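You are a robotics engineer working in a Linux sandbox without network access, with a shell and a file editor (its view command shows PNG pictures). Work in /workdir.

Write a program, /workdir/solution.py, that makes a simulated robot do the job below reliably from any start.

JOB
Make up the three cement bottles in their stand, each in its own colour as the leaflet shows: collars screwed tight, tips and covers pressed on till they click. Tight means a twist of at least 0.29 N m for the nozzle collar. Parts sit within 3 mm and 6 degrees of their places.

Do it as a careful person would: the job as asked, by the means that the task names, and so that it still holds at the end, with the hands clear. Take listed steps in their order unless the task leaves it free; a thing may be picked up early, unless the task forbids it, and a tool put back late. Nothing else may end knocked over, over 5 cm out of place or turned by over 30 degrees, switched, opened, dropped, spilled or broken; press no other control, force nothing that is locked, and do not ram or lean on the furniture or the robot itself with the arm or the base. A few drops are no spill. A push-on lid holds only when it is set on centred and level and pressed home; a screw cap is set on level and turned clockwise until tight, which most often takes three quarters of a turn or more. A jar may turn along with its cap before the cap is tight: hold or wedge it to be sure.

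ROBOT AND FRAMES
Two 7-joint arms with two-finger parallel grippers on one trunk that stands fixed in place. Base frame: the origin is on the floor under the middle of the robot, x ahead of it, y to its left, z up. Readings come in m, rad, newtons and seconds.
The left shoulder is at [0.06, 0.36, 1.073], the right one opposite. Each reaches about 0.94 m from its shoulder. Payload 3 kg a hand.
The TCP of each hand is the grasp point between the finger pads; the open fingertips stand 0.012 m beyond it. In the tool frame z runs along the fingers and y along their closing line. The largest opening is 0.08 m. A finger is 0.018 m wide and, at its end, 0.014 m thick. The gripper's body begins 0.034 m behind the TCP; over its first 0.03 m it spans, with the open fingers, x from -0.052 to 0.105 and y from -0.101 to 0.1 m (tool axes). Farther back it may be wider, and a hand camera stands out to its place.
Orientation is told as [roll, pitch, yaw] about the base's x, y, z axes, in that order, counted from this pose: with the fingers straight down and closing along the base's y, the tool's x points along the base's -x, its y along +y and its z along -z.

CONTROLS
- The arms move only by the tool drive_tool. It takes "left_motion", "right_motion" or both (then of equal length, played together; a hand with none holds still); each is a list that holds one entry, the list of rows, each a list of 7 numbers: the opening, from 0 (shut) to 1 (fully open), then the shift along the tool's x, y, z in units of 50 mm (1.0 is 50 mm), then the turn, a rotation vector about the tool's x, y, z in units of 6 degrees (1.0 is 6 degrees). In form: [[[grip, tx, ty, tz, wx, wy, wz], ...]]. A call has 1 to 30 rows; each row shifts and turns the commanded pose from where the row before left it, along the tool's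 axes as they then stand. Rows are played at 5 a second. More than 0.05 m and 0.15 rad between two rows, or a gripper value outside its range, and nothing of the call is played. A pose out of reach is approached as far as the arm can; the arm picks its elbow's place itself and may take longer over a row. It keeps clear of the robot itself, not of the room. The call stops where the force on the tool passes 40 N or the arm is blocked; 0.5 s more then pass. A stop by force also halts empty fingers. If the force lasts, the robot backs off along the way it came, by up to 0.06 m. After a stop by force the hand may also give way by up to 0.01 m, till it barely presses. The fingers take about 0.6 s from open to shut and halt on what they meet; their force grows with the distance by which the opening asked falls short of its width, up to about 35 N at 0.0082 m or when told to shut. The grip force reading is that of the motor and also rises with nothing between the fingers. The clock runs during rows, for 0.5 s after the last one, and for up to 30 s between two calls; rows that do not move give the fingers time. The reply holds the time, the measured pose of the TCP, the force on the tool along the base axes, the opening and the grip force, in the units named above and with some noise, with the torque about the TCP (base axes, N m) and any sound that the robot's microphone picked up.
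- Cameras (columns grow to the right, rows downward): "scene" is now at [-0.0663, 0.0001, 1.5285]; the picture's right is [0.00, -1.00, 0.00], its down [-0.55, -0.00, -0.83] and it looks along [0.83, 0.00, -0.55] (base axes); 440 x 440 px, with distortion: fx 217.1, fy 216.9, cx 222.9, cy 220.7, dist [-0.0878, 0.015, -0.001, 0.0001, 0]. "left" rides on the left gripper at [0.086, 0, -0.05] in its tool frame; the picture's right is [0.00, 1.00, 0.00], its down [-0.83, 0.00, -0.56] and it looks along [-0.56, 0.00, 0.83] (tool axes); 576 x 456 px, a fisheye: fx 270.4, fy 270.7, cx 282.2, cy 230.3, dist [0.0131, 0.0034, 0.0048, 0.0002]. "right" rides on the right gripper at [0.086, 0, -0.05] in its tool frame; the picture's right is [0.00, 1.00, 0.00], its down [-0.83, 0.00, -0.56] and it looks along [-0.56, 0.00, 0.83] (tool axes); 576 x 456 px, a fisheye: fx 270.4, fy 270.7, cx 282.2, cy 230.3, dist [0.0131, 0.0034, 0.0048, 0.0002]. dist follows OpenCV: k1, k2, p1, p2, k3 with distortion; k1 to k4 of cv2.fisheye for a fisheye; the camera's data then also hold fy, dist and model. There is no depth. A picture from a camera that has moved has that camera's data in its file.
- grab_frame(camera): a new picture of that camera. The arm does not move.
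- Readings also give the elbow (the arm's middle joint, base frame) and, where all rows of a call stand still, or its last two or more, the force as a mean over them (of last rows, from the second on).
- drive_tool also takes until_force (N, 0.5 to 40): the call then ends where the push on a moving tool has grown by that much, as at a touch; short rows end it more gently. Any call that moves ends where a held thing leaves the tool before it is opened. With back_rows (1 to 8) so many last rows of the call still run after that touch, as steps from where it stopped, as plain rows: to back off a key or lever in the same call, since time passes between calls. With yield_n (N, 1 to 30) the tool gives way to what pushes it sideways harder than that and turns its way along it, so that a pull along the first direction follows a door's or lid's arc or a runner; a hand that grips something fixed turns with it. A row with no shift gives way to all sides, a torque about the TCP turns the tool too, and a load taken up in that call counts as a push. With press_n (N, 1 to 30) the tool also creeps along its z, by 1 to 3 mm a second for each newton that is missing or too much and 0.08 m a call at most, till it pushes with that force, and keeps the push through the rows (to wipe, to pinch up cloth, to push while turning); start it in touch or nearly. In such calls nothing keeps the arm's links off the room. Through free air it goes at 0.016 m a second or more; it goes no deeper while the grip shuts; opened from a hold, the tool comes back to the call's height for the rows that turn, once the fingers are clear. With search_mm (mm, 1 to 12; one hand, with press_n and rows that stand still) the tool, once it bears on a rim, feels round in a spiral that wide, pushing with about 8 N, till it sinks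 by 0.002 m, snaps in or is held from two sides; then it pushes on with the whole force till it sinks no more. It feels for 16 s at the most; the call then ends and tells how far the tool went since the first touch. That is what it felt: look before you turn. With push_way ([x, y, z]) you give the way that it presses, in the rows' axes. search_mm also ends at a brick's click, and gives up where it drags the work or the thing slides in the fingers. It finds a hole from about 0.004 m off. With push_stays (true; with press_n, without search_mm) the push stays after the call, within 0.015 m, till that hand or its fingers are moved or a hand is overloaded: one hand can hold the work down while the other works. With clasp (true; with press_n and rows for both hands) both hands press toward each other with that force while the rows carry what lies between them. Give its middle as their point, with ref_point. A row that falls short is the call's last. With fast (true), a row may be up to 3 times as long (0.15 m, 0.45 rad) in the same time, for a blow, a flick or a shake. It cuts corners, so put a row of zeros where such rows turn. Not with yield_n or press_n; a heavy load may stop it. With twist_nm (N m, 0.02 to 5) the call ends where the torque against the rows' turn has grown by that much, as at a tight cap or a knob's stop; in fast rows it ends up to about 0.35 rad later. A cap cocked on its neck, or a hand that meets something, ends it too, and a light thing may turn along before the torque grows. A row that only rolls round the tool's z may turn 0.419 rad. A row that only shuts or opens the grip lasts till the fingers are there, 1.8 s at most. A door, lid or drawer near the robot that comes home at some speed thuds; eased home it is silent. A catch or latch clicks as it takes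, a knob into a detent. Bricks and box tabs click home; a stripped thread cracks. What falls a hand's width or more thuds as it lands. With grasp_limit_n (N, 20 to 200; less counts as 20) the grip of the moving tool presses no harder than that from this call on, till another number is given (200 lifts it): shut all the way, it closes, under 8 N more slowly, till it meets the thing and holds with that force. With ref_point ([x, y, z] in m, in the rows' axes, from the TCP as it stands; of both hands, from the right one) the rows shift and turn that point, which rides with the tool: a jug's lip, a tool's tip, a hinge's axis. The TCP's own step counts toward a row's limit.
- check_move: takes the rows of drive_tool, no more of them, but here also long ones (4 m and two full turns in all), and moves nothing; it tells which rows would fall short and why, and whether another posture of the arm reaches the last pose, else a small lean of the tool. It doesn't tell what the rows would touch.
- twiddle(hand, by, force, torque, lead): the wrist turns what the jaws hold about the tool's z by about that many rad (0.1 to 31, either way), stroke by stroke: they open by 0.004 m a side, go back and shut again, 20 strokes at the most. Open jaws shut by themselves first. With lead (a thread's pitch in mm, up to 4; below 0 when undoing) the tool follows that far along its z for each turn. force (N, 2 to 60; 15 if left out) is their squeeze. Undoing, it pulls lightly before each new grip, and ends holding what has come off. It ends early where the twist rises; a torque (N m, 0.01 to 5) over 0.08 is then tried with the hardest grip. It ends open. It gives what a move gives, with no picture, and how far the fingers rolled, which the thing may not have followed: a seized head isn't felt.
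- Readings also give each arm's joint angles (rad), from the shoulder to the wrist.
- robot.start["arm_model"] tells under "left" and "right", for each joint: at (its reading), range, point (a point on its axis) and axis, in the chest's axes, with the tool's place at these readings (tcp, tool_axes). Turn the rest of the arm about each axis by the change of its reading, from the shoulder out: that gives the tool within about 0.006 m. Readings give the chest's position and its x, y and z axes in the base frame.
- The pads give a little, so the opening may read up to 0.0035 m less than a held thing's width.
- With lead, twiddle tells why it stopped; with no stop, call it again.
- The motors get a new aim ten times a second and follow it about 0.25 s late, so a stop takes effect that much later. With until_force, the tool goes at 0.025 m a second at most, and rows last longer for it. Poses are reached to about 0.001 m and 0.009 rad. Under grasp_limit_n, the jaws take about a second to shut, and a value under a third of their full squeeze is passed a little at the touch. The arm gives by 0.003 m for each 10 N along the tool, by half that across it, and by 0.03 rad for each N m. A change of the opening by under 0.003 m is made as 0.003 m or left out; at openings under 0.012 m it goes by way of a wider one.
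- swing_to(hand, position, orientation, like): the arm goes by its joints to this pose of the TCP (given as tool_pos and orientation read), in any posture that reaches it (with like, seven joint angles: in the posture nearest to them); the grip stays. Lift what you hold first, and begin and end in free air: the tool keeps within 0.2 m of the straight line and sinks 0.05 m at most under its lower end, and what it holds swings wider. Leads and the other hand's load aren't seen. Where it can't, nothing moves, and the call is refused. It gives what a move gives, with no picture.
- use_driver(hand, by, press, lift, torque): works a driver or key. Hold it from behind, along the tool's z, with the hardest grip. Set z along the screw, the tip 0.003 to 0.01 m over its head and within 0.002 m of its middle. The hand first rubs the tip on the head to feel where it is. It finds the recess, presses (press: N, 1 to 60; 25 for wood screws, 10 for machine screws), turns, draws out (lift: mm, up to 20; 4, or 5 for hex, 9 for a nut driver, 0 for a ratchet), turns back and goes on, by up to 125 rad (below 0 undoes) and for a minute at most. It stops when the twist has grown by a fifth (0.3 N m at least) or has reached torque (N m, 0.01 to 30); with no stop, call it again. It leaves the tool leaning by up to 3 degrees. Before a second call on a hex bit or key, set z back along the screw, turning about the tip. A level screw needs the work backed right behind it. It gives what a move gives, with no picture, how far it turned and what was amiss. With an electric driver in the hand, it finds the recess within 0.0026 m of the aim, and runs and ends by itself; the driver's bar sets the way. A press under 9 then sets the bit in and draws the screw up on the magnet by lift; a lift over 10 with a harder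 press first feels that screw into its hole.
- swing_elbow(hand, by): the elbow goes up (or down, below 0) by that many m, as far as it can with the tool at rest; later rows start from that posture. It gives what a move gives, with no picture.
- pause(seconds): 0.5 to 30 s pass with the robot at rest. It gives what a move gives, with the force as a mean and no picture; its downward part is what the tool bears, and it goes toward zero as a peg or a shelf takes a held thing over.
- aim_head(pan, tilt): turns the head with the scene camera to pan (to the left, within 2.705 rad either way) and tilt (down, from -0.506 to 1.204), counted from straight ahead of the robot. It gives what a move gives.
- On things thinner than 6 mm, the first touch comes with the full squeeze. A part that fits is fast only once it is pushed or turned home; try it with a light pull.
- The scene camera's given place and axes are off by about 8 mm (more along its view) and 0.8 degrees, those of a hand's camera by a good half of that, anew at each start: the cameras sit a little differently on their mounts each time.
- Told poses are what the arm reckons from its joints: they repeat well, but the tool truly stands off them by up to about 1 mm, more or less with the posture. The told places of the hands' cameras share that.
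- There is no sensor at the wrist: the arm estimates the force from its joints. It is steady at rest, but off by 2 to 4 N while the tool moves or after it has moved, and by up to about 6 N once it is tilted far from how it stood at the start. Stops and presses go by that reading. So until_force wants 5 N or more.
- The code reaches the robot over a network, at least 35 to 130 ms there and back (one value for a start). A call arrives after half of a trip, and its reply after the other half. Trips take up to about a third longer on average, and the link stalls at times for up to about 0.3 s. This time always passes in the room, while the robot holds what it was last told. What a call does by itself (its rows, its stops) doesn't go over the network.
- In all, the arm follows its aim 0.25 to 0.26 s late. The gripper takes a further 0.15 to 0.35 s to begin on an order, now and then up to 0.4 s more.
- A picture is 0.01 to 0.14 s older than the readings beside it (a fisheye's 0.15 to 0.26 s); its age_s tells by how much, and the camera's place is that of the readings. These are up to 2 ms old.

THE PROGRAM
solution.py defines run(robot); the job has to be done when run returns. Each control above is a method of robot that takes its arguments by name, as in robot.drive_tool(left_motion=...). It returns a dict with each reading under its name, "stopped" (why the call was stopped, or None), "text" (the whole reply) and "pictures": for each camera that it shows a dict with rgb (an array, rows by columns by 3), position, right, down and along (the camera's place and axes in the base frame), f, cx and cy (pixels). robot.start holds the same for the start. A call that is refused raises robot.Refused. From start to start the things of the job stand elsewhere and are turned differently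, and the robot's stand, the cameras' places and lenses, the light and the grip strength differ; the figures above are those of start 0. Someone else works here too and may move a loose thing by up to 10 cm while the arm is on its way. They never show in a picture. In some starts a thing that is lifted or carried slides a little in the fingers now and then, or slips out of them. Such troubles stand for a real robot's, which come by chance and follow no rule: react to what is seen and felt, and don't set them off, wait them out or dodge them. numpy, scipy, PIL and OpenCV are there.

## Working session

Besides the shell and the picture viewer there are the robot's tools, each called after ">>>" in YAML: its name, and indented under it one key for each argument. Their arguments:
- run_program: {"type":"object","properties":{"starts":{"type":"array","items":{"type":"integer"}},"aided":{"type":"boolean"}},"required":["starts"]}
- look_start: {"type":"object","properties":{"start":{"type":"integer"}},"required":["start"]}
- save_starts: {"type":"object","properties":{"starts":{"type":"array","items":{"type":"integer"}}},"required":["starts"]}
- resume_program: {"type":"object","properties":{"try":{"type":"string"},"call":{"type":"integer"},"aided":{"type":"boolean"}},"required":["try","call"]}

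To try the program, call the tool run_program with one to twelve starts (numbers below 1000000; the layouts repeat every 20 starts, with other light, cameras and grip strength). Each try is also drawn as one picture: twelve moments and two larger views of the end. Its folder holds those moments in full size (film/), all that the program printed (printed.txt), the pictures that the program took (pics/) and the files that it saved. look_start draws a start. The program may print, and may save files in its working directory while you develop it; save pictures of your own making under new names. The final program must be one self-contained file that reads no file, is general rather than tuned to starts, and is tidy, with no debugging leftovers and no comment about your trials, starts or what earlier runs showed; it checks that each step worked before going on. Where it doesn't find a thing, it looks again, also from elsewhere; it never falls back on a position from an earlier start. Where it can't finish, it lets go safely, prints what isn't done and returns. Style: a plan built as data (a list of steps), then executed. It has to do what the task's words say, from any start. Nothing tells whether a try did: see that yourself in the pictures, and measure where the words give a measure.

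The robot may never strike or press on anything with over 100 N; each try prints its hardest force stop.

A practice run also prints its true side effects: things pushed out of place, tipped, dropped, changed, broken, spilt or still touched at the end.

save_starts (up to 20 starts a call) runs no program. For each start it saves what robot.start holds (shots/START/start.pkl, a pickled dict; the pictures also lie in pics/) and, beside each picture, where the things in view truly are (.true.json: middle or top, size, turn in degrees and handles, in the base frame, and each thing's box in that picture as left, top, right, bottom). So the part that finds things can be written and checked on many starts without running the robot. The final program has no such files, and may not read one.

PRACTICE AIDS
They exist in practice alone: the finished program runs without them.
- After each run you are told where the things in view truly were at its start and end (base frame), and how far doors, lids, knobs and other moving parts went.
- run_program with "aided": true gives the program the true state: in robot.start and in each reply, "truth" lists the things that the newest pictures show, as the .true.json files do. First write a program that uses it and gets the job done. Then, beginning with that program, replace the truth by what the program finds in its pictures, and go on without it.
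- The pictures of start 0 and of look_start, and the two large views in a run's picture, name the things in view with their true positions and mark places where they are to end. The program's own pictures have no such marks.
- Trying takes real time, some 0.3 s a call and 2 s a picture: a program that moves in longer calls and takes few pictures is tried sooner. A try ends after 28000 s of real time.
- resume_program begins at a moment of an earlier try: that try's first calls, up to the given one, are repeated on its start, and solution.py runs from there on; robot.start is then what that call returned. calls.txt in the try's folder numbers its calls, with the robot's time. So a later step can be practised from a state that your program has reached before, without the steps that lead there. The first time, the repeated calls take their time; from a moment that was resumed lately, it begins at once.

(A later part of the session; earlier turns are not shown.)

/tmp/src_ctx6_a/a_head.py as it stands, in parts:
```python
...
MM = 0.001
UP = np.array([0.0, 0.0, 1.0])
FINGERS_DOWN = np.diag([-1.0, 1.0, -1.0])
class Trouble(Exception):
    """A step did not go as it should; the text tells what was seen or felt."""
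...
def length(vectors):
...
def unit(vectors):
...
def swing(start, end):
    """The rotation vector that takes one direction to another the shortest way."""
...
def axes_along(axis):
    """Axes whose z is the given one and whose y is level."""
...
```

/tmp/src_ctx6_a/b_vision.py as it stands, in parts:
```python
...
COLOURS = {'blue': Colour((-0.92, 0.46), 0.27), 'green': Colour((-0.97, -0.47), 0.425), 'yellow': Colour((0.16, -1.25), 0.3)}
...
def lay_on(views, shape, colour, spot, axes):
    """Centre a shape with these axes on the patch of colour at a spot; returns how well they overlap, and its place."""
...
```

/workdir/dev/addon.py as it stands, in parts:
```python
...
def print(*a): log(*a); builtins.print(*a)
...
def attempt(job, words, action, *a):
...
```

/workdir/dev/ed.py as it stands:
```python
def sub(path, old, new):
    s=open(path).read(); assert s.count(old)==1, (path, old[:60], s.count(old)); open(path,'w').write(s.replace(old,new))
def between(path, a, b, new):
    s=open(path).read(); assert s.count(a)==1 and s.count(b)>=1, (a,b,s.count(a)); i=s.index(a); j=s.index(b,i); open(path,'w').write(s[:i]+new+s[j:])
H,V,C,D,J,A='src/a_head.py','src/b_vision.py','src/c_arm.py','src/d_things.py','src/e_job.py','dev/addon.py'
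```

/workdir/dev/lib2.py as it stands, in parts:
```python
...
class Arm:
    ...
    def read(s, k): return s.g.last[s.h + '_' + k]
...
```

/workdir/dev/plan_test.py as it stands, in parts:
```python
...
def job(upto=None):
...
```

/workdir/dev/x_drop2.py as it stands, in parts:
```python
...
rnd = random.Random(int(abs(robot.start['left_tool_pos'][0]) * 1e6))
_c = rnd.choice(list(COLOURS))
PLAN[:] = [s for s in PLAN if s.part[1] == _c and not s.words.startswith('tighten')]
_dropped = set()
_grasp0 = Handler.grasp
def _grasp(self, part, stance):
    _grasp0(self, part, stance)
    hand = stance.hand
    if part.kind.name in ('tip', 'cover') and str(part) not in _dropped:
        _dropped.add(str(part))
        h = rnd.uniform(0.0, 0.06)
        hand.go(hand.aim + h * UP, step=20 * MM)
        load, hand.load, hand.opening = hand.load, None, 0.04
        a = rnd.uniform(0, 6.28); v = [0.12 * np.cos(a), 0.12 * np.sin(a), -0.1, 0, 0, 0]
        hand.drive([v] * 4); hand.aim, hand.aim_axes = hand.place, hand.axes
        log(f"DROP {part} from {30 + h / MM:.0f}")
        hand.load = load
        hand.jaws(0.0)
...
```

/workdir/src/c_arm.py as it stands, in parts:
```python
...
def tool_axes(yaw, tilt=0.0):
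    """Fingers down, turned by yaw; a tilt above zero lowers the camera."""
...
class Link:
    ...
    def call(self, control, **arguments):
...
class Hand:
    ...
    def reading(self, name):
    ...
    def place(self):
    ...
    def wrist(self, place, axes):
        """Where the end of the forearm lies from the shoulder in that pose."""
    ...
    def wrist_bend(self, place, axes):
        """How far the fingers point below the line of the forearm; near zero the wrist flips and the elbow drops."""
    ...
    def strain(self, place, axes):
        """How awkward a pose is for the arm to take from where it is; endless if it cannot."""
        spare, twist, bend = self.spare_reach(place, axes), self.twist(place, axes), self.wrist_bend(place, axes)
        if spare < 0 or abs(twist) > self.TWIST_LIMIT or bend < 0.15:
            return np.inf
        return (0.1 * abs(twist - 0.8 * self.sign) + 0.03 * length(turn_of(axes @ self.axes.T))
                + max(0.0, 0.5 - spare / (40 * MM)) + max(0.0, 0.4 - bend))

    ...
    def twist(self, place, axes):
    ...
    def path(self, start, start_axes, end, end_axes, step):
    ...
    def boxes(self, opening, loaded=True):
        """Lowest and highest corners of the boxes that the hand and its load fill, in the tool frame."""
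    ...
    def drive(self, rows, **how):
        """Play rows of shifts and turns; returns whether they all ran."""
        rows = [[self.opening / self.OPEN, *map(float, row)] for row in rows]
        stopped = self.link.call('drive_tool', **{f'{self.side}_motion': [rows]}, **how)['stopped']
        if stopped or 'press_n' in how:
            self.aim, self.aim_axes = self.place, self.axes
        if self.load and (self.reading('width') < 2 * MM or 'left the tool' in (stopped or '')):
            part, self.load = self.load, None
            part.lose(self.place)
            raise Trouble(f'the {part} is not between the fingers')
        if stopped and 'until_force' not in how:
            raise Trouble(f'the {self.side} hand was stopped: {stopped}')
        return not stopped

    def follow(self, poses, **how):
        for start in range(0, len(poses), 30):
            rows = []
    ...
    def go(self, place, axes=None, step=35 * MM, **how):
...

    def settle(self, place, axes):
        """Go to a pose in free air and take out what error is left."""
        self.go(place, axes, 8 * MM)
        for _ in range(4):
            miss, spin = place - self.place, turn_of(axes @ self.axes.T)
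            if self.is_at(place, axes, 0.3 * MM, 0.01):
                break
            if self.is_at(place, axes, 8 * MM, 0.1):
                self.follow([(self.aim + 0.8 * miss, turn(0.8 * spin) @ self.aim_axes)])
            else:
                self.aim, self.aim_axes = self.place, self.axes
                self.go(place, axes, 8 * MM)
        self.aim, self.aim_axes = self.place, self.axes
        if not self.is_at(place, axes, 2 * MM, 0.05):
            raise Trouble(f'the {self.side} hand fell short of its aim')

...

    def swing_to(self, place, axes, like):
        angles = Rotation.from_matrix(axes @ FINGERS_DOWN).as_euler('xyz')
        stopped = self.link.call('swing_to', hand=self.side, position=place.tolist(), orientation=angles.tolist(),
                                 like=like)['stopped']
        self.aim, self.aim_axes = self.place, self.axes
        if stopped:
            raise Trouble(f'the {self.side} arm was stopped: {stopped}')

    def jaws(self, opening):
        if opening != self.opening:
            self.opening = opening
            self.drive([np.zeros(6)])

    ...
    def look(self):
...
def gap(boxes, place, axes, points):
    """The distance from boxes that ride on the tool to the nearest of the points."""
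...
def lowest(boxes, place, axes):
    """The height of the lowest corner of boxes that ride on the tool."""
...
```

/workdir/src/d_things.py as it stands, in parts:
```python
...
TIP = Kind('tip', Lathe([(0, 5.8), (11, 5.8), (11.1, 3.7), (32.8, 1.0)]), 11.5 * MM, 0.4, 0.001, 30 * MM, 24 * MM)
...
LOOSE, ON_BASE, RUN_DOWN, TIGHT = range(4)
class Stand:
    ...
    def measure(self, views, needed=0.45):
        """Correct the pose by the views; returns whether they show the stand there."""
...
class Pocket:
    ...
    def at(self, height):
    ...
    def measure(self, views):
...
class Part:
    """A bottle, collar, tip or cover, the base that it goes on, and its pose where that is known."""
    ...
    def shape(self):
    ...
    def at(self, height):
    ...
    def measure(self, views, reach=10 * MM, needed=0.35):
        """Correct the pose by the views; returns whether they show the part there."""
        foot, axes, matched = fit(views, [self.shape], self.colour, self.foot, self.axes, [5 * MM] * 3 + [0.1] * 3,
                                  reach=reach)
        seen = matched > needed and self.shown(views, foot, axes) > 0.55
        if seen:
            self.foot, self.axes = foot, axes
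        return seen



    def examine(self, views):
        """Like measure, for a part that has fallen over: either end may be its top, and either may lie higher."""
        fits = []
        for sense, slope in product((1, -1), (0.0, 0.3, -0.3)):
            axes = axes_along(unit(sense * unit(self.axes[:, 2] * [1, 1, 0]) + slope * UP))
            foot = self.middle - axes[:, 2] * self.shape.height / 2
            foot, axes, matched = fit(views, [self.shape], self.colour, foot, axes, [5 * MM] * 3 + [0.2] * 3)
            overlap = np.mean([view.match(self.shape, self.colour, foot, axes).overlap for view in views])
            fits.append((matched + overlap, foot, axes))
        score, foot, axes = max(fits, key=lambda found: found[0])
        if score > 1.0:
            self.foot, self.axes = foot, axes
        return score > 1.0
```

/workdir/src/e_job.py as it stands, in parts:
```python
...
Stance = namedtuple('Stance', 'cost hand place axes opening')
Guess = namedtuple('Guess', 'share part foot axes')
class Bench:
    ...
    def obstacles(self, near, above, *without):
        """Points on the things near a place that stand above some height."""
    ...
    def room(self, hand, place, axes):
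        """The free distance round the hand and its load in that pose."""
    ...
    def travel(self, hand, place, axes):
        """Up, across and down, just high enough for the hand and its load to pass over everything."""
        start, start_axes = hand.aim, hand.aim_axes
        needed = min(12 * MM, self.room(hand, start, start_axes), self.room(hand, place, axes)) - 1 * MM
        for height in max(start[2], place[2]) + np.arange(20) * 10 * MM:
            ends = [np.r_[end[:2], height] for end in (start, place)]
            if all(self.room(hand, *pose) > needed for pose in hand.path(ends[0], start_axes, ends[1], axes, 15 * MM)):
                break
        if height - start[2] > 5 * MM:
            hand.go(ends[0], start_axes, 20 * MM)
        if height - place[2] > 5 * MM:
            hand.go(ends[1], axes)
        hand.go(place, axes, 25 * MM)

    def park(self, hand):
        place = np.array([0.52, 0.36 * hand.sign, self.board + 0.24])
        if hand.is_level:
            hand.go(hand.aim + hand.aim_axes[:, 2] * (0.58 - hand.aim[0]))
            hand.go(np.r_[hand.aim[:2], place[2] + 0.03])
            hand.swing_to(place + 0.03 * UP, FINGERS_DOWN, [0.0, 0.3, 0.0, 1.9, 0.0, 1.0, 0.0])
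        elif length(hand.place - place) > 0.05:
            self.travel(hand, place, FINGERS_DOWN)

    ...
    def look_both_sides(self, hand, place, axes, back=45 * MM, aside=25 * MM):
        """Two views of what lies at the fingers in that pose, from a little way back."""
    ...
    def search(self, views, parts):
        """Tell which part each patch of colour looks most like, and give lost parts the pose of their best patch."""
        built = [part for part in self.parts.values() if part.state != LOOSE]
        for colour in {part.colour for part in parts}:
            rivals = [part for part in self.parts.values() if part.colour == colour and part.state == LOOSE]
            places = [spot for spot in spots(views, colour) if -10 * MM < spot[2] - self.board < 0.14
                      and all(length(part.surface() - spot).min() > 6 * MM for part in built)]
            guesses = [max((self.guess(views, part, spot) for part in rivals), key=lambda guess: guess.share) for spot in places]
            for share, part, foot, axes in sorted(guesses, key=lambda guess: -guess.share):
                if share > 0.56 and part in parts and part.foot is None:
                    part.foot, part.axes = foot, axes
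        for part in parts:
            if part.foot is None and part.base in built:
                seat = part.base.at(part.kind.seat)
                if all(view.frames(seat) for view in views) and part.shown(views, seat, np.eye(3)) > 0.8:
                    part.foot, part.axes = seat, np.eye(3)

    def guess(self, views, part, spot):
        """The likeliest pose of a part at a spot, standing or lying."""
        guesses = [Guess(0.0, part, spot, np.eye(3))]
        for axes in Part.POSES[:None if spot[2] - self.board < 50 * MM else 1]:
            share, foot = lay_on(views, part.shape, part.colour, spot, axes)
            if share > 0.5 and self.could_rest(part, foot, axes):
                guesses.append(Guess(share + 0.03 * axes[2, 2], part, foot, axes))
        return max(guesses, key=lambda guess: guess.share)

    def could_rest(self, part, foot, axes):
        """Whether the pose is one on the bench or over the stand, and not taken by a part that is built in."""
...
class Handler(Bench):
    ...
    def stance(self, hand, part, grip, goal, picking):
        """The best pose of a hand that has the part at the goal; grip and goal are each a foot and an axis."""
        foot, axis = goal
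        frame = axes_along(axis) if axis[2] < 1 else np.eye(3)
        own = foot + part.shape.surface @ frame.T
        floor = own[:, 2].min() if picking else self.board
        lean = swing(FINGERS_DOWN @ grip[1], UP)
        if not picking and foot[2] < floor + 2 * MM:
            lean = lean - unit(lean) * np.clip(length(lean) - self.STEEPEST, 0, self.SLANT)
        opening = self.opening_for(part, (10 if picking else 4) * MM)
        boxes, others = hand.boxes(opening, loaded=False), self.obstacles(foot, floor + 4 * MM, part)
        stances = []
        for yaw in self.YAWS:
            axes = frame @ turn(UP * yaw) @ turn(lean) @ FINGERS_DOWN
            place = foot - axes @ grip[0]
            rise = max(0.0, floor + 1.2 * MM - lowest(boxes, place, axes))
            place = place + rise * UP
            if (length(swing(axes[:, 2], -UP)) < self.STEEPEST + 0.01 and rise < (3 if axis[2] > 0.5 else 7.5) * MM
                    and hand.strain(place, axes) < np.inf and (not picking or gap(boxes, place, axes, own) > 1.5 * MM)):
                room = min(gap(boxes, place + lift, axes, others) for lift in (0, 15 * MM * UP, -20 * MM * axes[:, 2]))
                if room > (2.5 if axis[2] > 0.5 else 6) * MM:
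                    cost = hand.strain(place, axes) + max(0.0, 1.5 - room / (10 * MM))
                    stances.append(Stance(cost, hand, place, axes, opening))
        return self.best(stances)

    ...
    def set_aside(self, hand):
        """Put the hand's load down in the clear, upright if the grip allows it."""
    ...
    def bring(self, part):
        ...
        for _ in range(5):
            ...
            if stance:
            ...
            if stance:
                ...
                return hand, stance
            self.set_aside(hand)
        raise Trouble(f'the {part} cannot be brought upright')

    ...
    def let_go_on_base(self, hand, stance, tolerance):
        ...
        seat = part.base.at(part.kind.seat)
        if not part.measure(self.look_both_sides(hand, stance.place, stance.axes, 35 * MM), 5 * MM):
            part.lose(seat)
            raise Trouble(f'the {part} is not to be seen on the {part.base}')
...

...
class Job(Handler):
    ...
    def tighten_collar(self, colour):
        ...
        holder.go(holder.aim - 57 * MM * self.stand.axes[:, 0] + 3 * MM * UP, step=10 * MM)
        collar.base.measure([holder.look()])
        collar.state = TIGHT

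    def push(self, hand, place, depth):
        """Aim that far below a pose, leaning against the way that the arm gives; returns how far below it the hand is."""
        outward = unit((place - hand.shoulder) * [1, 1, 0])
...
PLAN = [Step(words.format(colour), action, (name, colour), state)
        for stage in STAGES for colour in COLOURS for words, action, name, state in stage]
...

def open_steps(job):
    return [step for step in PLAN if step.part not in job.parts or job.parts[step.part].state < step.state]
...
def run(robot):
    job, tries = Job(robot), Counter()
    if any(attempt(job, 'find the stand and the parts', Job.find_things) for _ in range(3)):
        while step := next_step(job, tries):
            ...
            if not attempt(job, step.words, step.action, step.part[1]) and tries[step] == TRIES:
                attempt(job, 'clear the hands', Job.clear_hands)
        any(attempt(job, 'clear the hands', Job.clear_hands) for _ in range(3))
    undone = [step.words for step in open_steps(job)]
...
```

```bash
cd /workdir && cp -r src /tmp/src_ctx7_a && python3 - <<'E'
exec(open('dev/ed.py').read())
sub(C,"""        stopped = self.link.call('drive_tool', **{f'{self.side}_motion': [rows]}, **how)['stopped']
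        if stopped or 'press_n' in how:
""","""        reply = self.link.call('drive_tool', **{f'{self.side}_motion': [rows]}, **how)
        stopped, shortfall = reply['stopped'], length(self.aim - self.place) * ('out of reach' in reply['text'])
        if stopped or shortfall or 'press_n' in how:
""")
sub(C,"""            raise Trouble(f'the {self.side} hand was stopped: {stopped}')
        return not stopped
""","""            raise Trouble(f'the {self.side} hand was stopped: {stopped}')
        if shortfall > 12 * MM:
            raise Trouble(f'the {self.side} hand fell {shortfall / MM:.0f} mm short of its aim')
        return not stopped
""")
sub(C,"""    def settle(self, place, axes):""","""    def cruise(self, place, axes):
        \"\"\"A long way through free air; the elbow is raised whenever it drifts outward, where it might meet the room.\"\"\"
        poses = self.path(self.aim, self.aim_axes, place, axes, 35 * MM)
        for start in range(0, len(poses), 5):
            self.follow(poses[start:start + 5])
            outward = self.sign * unit(np.cross(UP, self.wrist(self.place, self.axes)))
            if (self.reading('elbow') - self.shoulder) @ outward > 20 * MM:
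                self.move_joints('swing_elbow', by=0.1)

    def settle(self, place, axes):""")
between(C,"    def swing_to(self, place, axes, like):","    def jaws(self, opening):","""    def move_joints(self, control, **arguments):
        stopped = self.link.call(control, hand=self.side, **arguments)['stopped']
        self.aim, self.aim_axes = self.place, self.axes
        if stopped:
            raise Trouble(f'the {self.side} arm was stopped: {stopped}')

    def swing_to(self, place, axes, like):
        angles = Rotation.from_matrix(axes @ FINGERS_DOWN).as_euler('xyz')
        self.move_joints('swing_to', position=place.tolist(), orientation=angles.tolist(), like=like)

""")
sub(C,"""        if spare < 0 or abs(twist) > self.TWIST_LIMIT or bend < 0.15:
""","""        jut = self.sign * self.wrist(place, axes)[1] - max(0.0, self.sign * (place - self.shoulder)[1])
        if spare < 0 or abs(twist) > self.TWIST_LIMIT or bend < 0.15 or jut > 40 * MM:
""")
sub(J,"""        if height - start[2] > 5 * MM:
            hand.go(ends[0], start_axes, 20 * MM)
        if height - place[2] > 5 * MM:
            hand.go(ends[1], axes)
        hand.go(place, axes, 25 * MM)
""","""        if height - start[2] > 5 * MM:
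            hand.go(ends[0], start_axes, 20 * MM)
        hand.cruise(ends[1] if height - place[2] > 5 * MM else place, axes)
        if height - place[2] > 5 * MM:
            hand.go(place, axes, 20 * MM)
""")
sub(J,"place = np.array([0.52, 0.36 * hand.sign, self.board + 0.24])","place = np.array([0.52, self.stand.top[1] + 0.41 * hand.sign, self.board + 0.24])")
sub(J,"""            guesses = [max((self.guess(views, part, spot) for part in rivals), key=lambda guess: guess.share) for spot in places]
""","""            guesses = [max((self.guess(views, part, spot) for part in rivals), key=lambda guess: guess.share)
                       for spot in places]
""")
sub(J,"""        guesses = [Guess(0.0, part, spot, np.eye(3))]
        for axes in Part.POSES[:None if spot[2] - self.board < 50 * MM else 1]:
            share, foot = lay_on(views, part.shape, part.colour, spot, axes)
            if share > 0.5 and self.could_rest(part, foot, axes):
                guesses.append(Guess(share + 0.03 * axes[2, 2], part, foot, axes))
""","""        guesses = [Guess(0.0, part, spot, np.eye(3))]
        known_elsewhere = part.foot is not None and length(part.middle - spot) > 20 * MM
        for axes in Part.POSES[:None if spot[2] - self.board < 50 * MM else 1]:
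            share, foot = lay_on(views, part.shape, part.colour, spot, axes)
            if share > 0.5 and self.could_rest(part, foot, axes):
                guesses.append(Guess(share + 0.03 * axes[2, 2] - 0.15 * known_elsewhere, part, foot, axes))
""")
sub(J,"""        boxes, others = hand.boxes(opening, loaded=False), self.obstacles(foot, floor + 4 * MM, part)
""","""        boxes, shut = (hand.boxes(width, loaded=False) for width in (opening, 2 * part.shape.radius))
        others = self.obstacles(foot, floor + 4 * MM, part)
""")
sub(J,"if room > (2.5 if axis[2] > 0.5 else 6) * MM:","if room > (2.5 if axis[2] > 0.5 else 6) * MM and gap(shut, place, axes, others) > 3.5 * MM:")
sub(J,"""        self.set_aside(hand)
        raise Trouble(f'the {part} finds no way""","""        hand.go(hand.aim + 25 * MM * UP, step=5 * MM)
        self.set_aside(hand)
        raise Trouble(f'the {part} finds no way""")
sub(J,"""        if not part.measure(self.look_both_sides(hand, stance.place, stance.axes, 35 * MM), 5 * MM):
""","""        looks = (self.look_both_sides(hand, stance.place, stance.axes, back, back - 10 * MM) for back in (35 * MM, 50 * MM))
        if not any(part.measure(views, 5 * MM) for views in looks):
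""")
sub(J,"""        collar.base.measure([holder.look()])
        collar.state = TIGHT
""","""        collar.state = TIGHT
        if not collar.base.measure([holder.look()]):
            raise Trouble(f'the {collar.base} is not to be seen in its pocket')
""")
between(J,"def open_steps(job):","def open_steps(job):","""def insist(job, words, action):
    return any(attempt(job, words, action) for _ in range(3))


""")
sub(J,"if any(attempt(job, 'find the stand and the parts', Job.find_things) for _ in range(3)):","if insist(job, 'find the stand and the parts', Job.find_things):")
sub(J,"                attempt(job, 'clear the hands', Job.clear_hands)\n        any(attempt(job, 'clear the hands', Job.clear_hands) for _ in range(3))","                insist(job, 'clear the hands', Job.clear_hands)\n        insist(job, 'clear the hands', Job.clear_hands)")
sub(D,"        return seen\n\n\n\n","        return seen\n\n")
sub(D,"""        if score > 1.0:
            self.foot, self.axes = foot, axes
        return score > 1.0""","""        if score > 1.0:
            middle = foot + axes[:, 2] * self.shape.height / 2
            self.axes = axes_along(unit(axes[:, 2] * [1, 1, abs(axes[2, 2]) > 0.2]))
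            self.foot = middle - self.axes[:, 2] * self.shape.height / 2
        return score > 1.0


""")
E
tail -c 200 src/d_things.py | cat -A | tail -5; tail -c 100 src/c_arm.py | cat -A | tail -4; cat dev/plan_test.py; python3 dev/plan_test.py x 2>&1 | cut -c1-200 | tail -50
```

```text
            self.foot = middle - self.axes[:, 2] * self.shape.height / 2$
        return score > 1.0$
$
$
$
er of boxes that ride on the tool."""$
    return place[2] + (boxes * axes[2]).min(1).sum(1).min()$
$
$
exec(open('/workdir/dev/search_all.py').read().split("if __name__")[0])
st=pickle.load(open('/workdir/shots/0/start.pkl','rb'))
class Rb: start=st
HOME={('bottle','blue'):(720,385,728),('bottle','green'):(810,330,728),('bottle','yellow'):(810,435,728),('collar','green'):(830,-185,728),('collar','yellow'):(830,-245,728),('collar','blue'):(830,-305,728),
('tip','yellow'):(750,-185,736),('tip','blue'):(750,-235,736),('tip','green'):(750,-285,736),('cover','yellow'):(680,-185,736),('cover','green'):(680,-235,736),('cover','blue'):(680,-285,736)}
def job(upto=None):
    j=Job(Rb); b=bench(); j.stand,j.parts=b.stand,b.parts
    for k,p in j.parts.items(): p.foot=np.array(HOME[k])*MM
    j.note_rack(TIP); j.note_rack(COVER)
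    j.resting_places=[j.stand.top + j.stand.axes @ [-0.12, y, -StandShape.HEIGHT] for y in np.arange(-4, 6) * 0.03]
    for k in (BOTTLE,COLLAR,TIP,COVER):
        if k is upto: break
        for p in j.parts.values():
            if p.kind is k: p.foot=p.base.at(COLLAR_HOME if k is COLLAR else k.seat); p.state=ON_BASE
    return j
def desc(j,part,s):
    if not s: return 'NONE'
    p=s.hand.posture(s.place,s.axes)
    return f"{s.hand.side[0]} c {s.cost:.2f} yaw {np.degrees(p[6]):.0f} lean {np.degrees(length(p[3:6])):.0f} bend {s.hand.wrist_bend(s.place,s.axes):.2f} z {(s.place[2]-.728)/MM:.1f}"+(f" open {s.opening/MM:.0f} askew {abs(part.axes[:,2]@s.axes[:,1]):.2f}" if s.opening else '')
def chain(j,part):
    out=[]
    for _ in range(4):
        try: s=j.choose_grasp(part)
        except Trouble as t: return out+['FAIL']
        out.append(desc(j,part,s)); h=s.hand
        j.link.reply=dict(j.link.reply); j.link.reply[h.side+'_tool_pos']=s.place; j.link.reply[h.side+'_orientation']=Rotation.from_matrix(s.axes@FINGERS_DOWN).as_euler('xyz')
        h.jaws=lambda o:None; h.take(part); j.link.reply[h.side+'_width']=np.ptp((h.load_foot+part.shape.surface@h.load_axes.T)[:,1])
        m=j.stance_at_mouth(h)
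        if m: h.load=None; return out+['base '+desc(j,part,m._replace(opening=None))]
        spot=j.resting_place(part); u=j.load_stance(h,spot); m=u or j.lying_stance(h,spot)
        if not m: return out+['NOPLACE']
        ax=m.axes@h.load_axes[:,2]; out.append(('up ' if u else f'lay {np.degrees(bearing(ax)):.0f} ')+f'y {spot[1]/MM:.0f} '+desc(j,part,m._replace(opening=None))+(f' slant {np.degrees(length(swing(UP,ax))):.0f}' if u else ''))
        h.load=None
        if u: part.foot,part.axes=spot,np.eye(3)
        else: ax=unit(ax*[1,1,0]); part.foot,part.axes=spot-ax*part.shape.height/2+UP*part.shape.radius,axes_along(ax)
    return out+['LOOP']
if __name__=='__main__':
    for k in HOME if len(sys.argv)>1 else ():
        j=job(globals()[k[0].upper()]); t=time.time(); print(k,' | '.join(chain(j,j.parts[k])),round(time.time()-t,1))
    for k in (('tip','blue'),('cover','blue'),('collar','blue'),('bottle','blue')):
      for d in (30,120,200):
        j=job(globals()[k[0].upper()]); p=j.parts[k]; ax=turn(UP*np.radians(d))[:,0]
        mid=np.array({'tip':(715,-230,728),'cover':(715,-230,728),'collar':(800,-280,728),'bottle':(720,380,728)}[k[0]])*MM+UP*p.shape.radius
        p.foot,p.axes=mid-ax*p.shape.height/2,axes_along(ax); t=time.time()
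        print(k,d,' | '.join(chain(j,p)),round(time.time()-t,1))
('bottle', 'blue') l c 0.22 yaw 0 lean 0 bend 0.64 z 47.0 open 62 askew 0.00 | base l c 0.01 yaw -15 lean 0 bend 0.86 z 75.0 1.5
('bottle', 'green') l c 0.30 yaw 30 lean 0 bend 0.89 z 47.0 open 62 askew 0.00 | base l c 0.04 yaw -15 lean 0 bend 0.95 z 75.0 1.4
('bottle', 'yellow') l c 0.58 yaw -30 lean 0 bend 0.90 z 47.0 open 62 askew 0.00 | base l c 0.23 yaw -30 lean 0 bend 1.11 z 75.0 1.4
('collar', 'green') r c 1.06 yaw -30 lean 14 bend 0.66 z 15.1 open 46 askew 0.00 | base r c 0.62 yaw 30 lean 14 bend 0.69 z 97.1 1.3
('collar', 'yellow') r c 1.40 yaw 90 lean 14 bend 0.89 z 15.1 open 46 askew 0.00 | base r c 0.62 yaw 30 lean 14 bend 0.58 z 97.1 1.8
('collar', 'blue') r c 1.15 yaw 90 lean 23 bend 0.85 z 15.8 open 46 askew 0.00 | base r c 0.60 yaw 45 lean 23 bend 0.60 z 97.8 1.0
('tip', 'yellow') r c 1.56 yaw 45 lean 7 bend 0.57 z 23.5 open 32 askew 0.00 | base r c 0.66 yaw 30 lean 7 bend 0.83 z 117.5 1.6
('tip', 'blue') r c 0.32 yaw 90 lean 23 bend 0.58 z 23.8 open 32 askew 0.00 | base r c 0.67 yaw 60 lean 23 bend 0.67 z 117.8 2.1
('tip', 'green') r c 1.66 yaw 45 lean 7 bend 0.53 z 23.5 open 32 askew 0.00 | base r c 0.65 yaw 30 lean 7 bend 0.98 z 117.5 0.7
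('cover', 'yellow') l c 1.32 yaw -45 lean 14 bend 0.72 z 24.4 open 33 askew 0.00 | base l c 0.43 yaw -30 lean 14 bend 0.70 z 145.4 1.6
('cover', 'green') r c 1.33 yaw -60 lean 14 bend 0.42 z 24.4 open 33 askew 0.00 | base r c 0.46 yaw 0 lean 14 bend 0.81 z 145.4 0.9
('cover', 'blue') r c 1.76 yaw -60 lean 14 bend 0.37 z 24.4 open 33 askew 0.00 | base r c 0.86 yaw 30 lean 14 bend 0.98 z 145.4 0.8
('tip', 'blue') 30 r c 0.98 yaw 15 lean 0 bend 0.60 z 13.5 open 21 askew 0.26 | lay 120 y 55 r c 1.24 yaw 120 lean 0 bend 0.72 z 14.5 | r c 3.37 yaw -60 lean 28 bend 0.76 z 16.1 open 32 askew 0.00 | u
('tip', 'blue') 120 r c 1.16 yaw 15 lean 0 bend 0.61 z 13.5 open 40 askew 0.97 | lay 150 y 55 r c 0.21 yaw 45 lean 0 bend 0.72 z 14.5 | r c 3.32 yaw -30 lean 28 bend 0.39 z 16.1 open 32 askew 0.00 | u
('tip', 'blue') 200 r c 0.56 yaw 15 lean 0 bend 0.62 z 13.5 open 19 askew 0.09 | lay -150 y 55 r c 0.19 yaw 30 lean 0 bend 0.73 z 14.5 | l c 3.53 yaw 30 lean 28 bend 0.18 z 16.1 open 32 askew 0.00 | u
('cover', 'blue') 30 r c 0.70 yaw 15 lean 0 bend 0.60 z 13.6 open 25 askew 0.26 | lay 120 y 55 r c 1.37 yaw 120 lean 0 bend 0.72 z 14.6 | r c 3.37 yaw -60 lean 28 bend 0.76 z 16.1 open 33 askew 0.00 |
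('cover', 'blue') 120 r c 1.00 yaw 15 lean 0 bend 0.61 z 13.6 open 36 askew 0.97 | lay 150 y 55 r c 0.21 yaw 45 lean 0 bend 0.72 z 14.6 | r c 3.32 yaw -30 lean 28 bend 0.39 z 16.1 open 33 askew 0.00 |
('cover', 'blue') 200 r c 0.23 yaw 15 lean 0 bend 0.62 z 13.6 open 21 askew 0.09 | lay -150 y 55 r c 0.19 yaw 30 lean 0 bend 0.73 z 14.6 | l c 3.53 yaw 30 lean 28 bend 0.18 z 16.1 open 33 askew 0.00 |
('collar', 'blue') 30 r c 0.06 yaw 30 lean 0 bend 0.81 z 15.3 open 32 askew 0.00 | lay 120 y 55 r c 1.84 yaw 120 lean 0 bend 0.72 z 16.3 | r c 3.08 yaw -60 lean 28 bend 0.76 z 16.5 open 46 askew 0.00 
('collar', 'blue') 120 r c 0.15 yaw -60 lean 0 bend 0.84 z 15.3 open 32 askew 0.00 | lay -150 y 55 r c 0.23 yaw 30 lean 0 bend 0.74 z 16.3 | l c 3.23 yaw 30 lean 28 bend 0.18 z 16.5 open 46 askew 0.00
('collar', 'blue') 200 r c 0.24 yaw 15 lean 0 bend 0.86 z 15.3 open 33 askew 0.09 | lay -150 y 55 r c 0.19 yaw 30 lean 0 bend 0.74 z 16.3 | l c 3.23 yaw 30 lean 28 bend 0.18 z 16.5 open 46 askew 0.00 
('bottle', 'blue') 30 l c 0.06 yaw 30 lean 0 bend 0.61 z 23.0 open 49 askew 0.00 | lay -150 y 55 l c 0.48 yaw -150 lean 0 bend 0.58 z 24.0 | l c 2.40 yaw 26 lean 32 bend 0.49 z 27.2 open 62 askew 0.00
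('bottle', 'blue') 120 l c 1.19 yaw -30 lean 0 bend 0.59 z 23.0 open 69 askew 0.50 | lay 150 y 55 l c 0.18 yaw -30 lean 0 bend 0.59 z 24.0 | r c 2.47 yaw -26 lean 32 bend 0.71 z 27.2 open 62 askew 0.0
('bottle', 'blue') 200 l c 0.25 yaw 15 lean 0 bend 0.60 z 23.0 open 52 askew 0.09 | lay 150 y 55 l c 0.20 yaw -30 lean 0 bend 0.58 z 24.0 | r c 2.47 yaw -26 lean 32 bend 0.71 z 27.2 open 62 askew 0.00
```

```bash
cd /workdir && python3 - <<'E'
exec(open('/workdir/dev/plan_test.py').read().split("if __name__")[0])
j=job(TIP); p=j.parts['tip','yellow']; h=j.right
print(j.board, j.racks[0][-3:])
for tilt in (0.4,0.25,0.12):
  axes=tool_axes(np.radians(-45),tilt); axis=axes.T@UP
  place=p.foot-axes@(h.PAD-axis*p.kind.grip)
  others=j.obstacles(p.foot,p.foot[2]+4*MM,p)
  for w in (0.032,0.0116):
    b=h.boxes(w,False); print(tilt,w,gap(b,place,axes,others)/MM, [round(gap(b[i:i+1],place,axes,others)/MM,1) for i in range(len(b))], (lowest(b,place,axes)-p.foot[2])/MM)
  print(h.strain(place,axes), h.wrist_bend(place,axes), h.twist(place,axes))
  for yaw in (0,15,30,45,60):
    axes=tool_axes(np.radians(yaw),tilt); place=p.base.at(p.kind.seat)-axes@(h.PAD-axis*p.kind.grip)
    others=j.obstacles(place,j.board+4*MM,p)
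    print('   put',yaw,[round(gap(h.boxes(w,False),place,axes,others)/MM,1) for w in (0.0196,0.0116)])
E
```

```text
Traceback (most recent call last):
  File "<stdin>", line 1, in <module>
  File "<string>", line 1
    exec(open('/workdir/dev/search_all.py').read().split("
                                                         ^
SyntaxError: unterminated string literal (detected at line 1)
```

```bash
cd /workdir && python3 - <<'E'
exec(open('/workdir/dev/plan_test.py').read().split("\nif __name__")[0])
j=job(TIP); p=j.parts['tip','yellow']; h=j.right
print(j.board, j.racks[0][-3:])
for tilt in (0.4,0.25,0.12):
  axes=tool_axes(np.radians(-45),tilt); axis=axes.T@UP
  place=p.foot-axes@(h.PAD-axis*p.kind.grip)
  others=j.obstacles(p.foot,p.foot[2]+4*MM,p)
  for w in (0.032,0.0116):
    b=h.boxes(w,False); print(tilt,w,gap(b,place,axes,others)/MM, [round(gap(b[i:i+1],place,axes,others)/MM,1) for i in range(len(b))], (lowest(b,place,axes)-p.foot[2])/MM)
  print(h.strain(place,axes), h.wrist_bend(place,axes), h.twist(place,axes))
  for yaw in (0,30,60):
    axes=tool_axes(np.radians(yaw),tilt); place=p.base.at(p.kind.seat)-axes@(h.PAD-axis*p.kind.grip)
    others=j.obstacles(place,j.board+4*MM,p)
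    print('   put',yaw,[round(gap(h.boxes(w,False),place,axes,others)/MM,1) for w in (0.0196,0.0116)])
E
```

```text
0.728 [[ 0.75 -0.29  0.74]
 [ 0.75 -0.24  0.74]
 [ 0.75 -0.18  0.74]]
0.4 0.032 15.987297381040156 [np.float64(16.0), np.float64(47.3), np.float64(43.3), np.float64(64.8), np.float64(16.0), np.float64(28.3), np.float64(16.0), np.float64(25.6)] 0.6267469671991099
0.4 0.0116 5.799999999999961 [np.float64(16.0), np.float64(47.3), np.float64(43.3), np.float64(64.8), np.float64(5.8), np.float64(20.4), np.float64(5.8), np.float64(20.4)] 0.6267469671991099
0.13217237505528298 0.3976938079655418 -1.8356662781264395
   put 0 [np.float64(5.4), np.float64(2.2)]
   put 30 [np.float64(5.2), np.float64(3.0)]
   put 60 [np.float64(5.4), np.float64(2.2)]
0.25 0.032 16.0 [np.float64(17.9), np.float64(41.7), np.float64(44.2), np.float64(74.4), np.float64(16.0), np.float64(28.5), np.float64(16.0), np.float64(25.0)] 1.522064993024097
0.25 0.0116 5.8 [np.float64(17.9), np.float64(41.7), np.float64(44.2), np.float64(74.4), np.float64(5.8), np.float64(20.6), np.float64(5.8), np.float64(20.6)] 1.522064993024097
0.12816553794772398 0.5218283992361985 -1.8349793434092951
   put 0 [np.float64(5.8), np.float64(3.0)]
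   put 30 [np.float64(5.6), np.float64(3.4)]
   put 60 [np.float64(5.8), np.float64(3.0)]
0.12 0.032 16.0 [np.float64(19.6), np.float64(37.2), np.float64(46.9), np.float64(84.9), np.float64(16.0), np.float64(28.5), np.float64(16.0), np.float64(23.4)] 2.480121047568784
0.12 0.0116 5.8 [np.float64(19.6), np.float64(37.2), np.float64(46.9), np.float64(84.9), np.float64(5.8), np.float64(20.7), np.float64(5.8), np.float64(20.7)] 2.480121047568784
0.12725746646338357 0.6336304623587657 -1.8343621664358538
   put 0 [np.float64(6.1), np.float64(3.6)]
   put 30 [np.float64(5.7), np.float64(3.4)]
   put 60 [np.float64(6.1), np.float64(3.6)]
```

```bash
cd /workdir && python3 - <<'E'
exec(open('dev/ed.py').read())
sub(J,"if room > (2.5 if axis[2] > 0.5 else 6) * MM and gap(shut, place, axes, others) > 3.5 * MM:","if room > (2.5 if axis[2] > 0.5 else 6) * MM:")
sub(J,"""            if (length(swing(axes[:, 2], -UP)) < self.STEEPEST + 0.01 and rise < (3 if axis[2] > 0.5 else 7.5) * MM
                    and hand.strain(place, axes) < np.inf and (not picking or gap(boxes, place, axes, own) > 1.5 * MM)):
                room = min(gap(boxes, place + lift, axes, others) for lift in (0, 15 * MM * UP, -20 * MM * axes[:, 2]))
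                if room > (2.5 if axis[2] > 0.5 else 6) * MM:
                    cost = hand.strain(place, axes) + max(0.0, 1.5 - room / (10 * MM))
                    stances.append(Stance(cost, hand, place, axes, opening))
""","""            strain, too_steep = hand.strain(place, axes), length(swing(axes[:, 2], -UP)) > self.STEEPEST + 0.01
            if strain == np.inf or too_steep or rise > (3 if axis[2] > 0.5 else 7.5) * MM:
                continue
            if picking and (gap(boxes, place, axes, own) < 1.5 * MM or gap(shut, place, axes, others) < 3.5 * MM):
                continue
            room = min(gap(boxes, place + lift, axes, others) for lift in (0, 15 * MM * UP, -20 * MM * axes[:, 2]))
            if room > (2.5 if axis[2] > 0.5 else 6) * MM:
                stances.append(Stance(strain + max(0.0, 1.5 - room / (10 * MM)), hand, place, axes, opening))
""")
E
python3 dev/plan_test.py x 2>&1 | cut -c1-150 | head -12;  python3 dev/plan_test.py 2>&1 | awk '{print $1,$2,$3, gsub(/\|/,""), $(NF-13),$(NF-12), $NF}'; EXTRA=dev/x_drop2.py ./build.sh dev ""
```

```text
('bottle', 'blue') l c 0.22 yaw 0 lean 0 bend 0.64 z 47.0 open 62 askew 0.00 | base l c 0.01 yaw -15 lean 0 bend 0.86 z 75.0 1.1
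('bottle', 'green') l c 0.30 yaw 30 lean 0 bend 0.89 z 47.0 open 62 askew 0.00 | base l c 0.04 yaw -15 lean 0 bend 0.95 z 75.0 1.1
('bottle', 'yellow') l c 0.58 yaw -30 lean 0 bend 0.90 z 47.0 open 62 askew 0.00 | base l c 0.23 yaw -30 lean 0 bend 1.11 z 75.0 1.1
('collar', 'green') r c 1.06 yaw -30 lean 14 bend 0.66 z 15.1 open 46 askew 0.00 | base r c 0.62 yaw 30 lean 14 bend 0.69 z 97.1 1.1
('collar', 'yellow') r c 1.40 yaw 90 lean 14 bend 0.89 z 15.1 open 46 askew 0.00 | base r c 0.62 yaw 30 lean 14 bend 0.58 z 97.1 1.4
('collar', 'blue') r c 1.15 yaw 90 lean 23 bend 0.85 z 15.8 open 46 askew 0.00 | base r c 0.60 yaw 45 lean 23 bend 0.60 z 97.8 0.9
('tip', 'yellow') r c 1.11 yaw -45 lean 23 bend 0.40 z 23.8 open 32 askew 0.00 | base r c 0.72 yaw 0 lean 23 bend 0.42 z 117.8 1.6
('tip', 'blue') r c 1.15 yaw 90 lean 23 bend 0.58 z 23.8 open 32 askew 0.00 | base r c 0.67 yaw 60 lean 23 bend 0.67 z 117.8 0.8
('tip', 'green') r c 1.11 yaw 75 lean 23 bend 0.45 z 23.8 open 32 askew 0.00 | base r c 0.67 yaw 60 lean 23 bend 0.53 z 117.8 0.8
('cover', 'yellow') l c 0.94 yaw -45 lean 23 bend 0.43 z 24.2 open 33 askew 0.00 | base l c 0.46 yaw -30 lean 23 bend 0.44 z 145.2 1.6
('cover', 'green') r c 1.09 yaw 90 lean 23 bend 0.42 z 24.2 open 33 askew 0.00 | base r c 0.48 yaw 30 lean 23 bend 0.49 z 145.2 0.9
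('cover', 'blue') r c 1.11 yaw 90 lean 23 bend 0.45 z 24.2 open 33 askew 0.00 | base r c 0.49 yaw 30 lean 23 bend 0.64 z 145.2 0.5
('tip', 'blue') 30 5 0.00 base 3.4
('tip', 'blue') 120 5 0.00 base 3.5
('tip', 'blue') 200 5 0.00 base 4.4
('cover', 'blue') 30 5 0.00 base 3.6
('cover', 'blue') 120 5 0.00 base 3.5
('cover', 'blue') 200 5 0.00 base 4.2
('collar', 'blue') 30 5 0.00 base 3.4
('collar', 'blue') 120 5 0.00 base 3.5
('collar', 'blue') 200 5 0.00 base 3.2
('bottle', 'blue') 30 5 0.00 base 2.6
('bottle', 'blue') 120 5 0.00 base 2.4
('bottle', 'blue') 200 5 0.00 base 2.6
1521 solution.py
```

```bash
cd /workdir && python3 - <<'E'
s=open('dev/x_drop2.py').read()
s=s.replace("""_c = rnd.choice(list(COLOURS))
PLAN[:] = [s for s in PLAN if s.part[1] == _c and not s.words.startswith('tighten')]
""","""_which = {rnd.choice(list(COLOURS)) + ' tip', rnd.choice(list(COLOURS)) + ' cover'}
""").replace("part.kind.name in ('tip', 'cover') and","str(part) in _which and")
open('dev/x_drop3.py','w').write(s)
E
EXTRA=dev/x_drop3.py ./build.sh dev ""
```

```text
1521 solution.py
```

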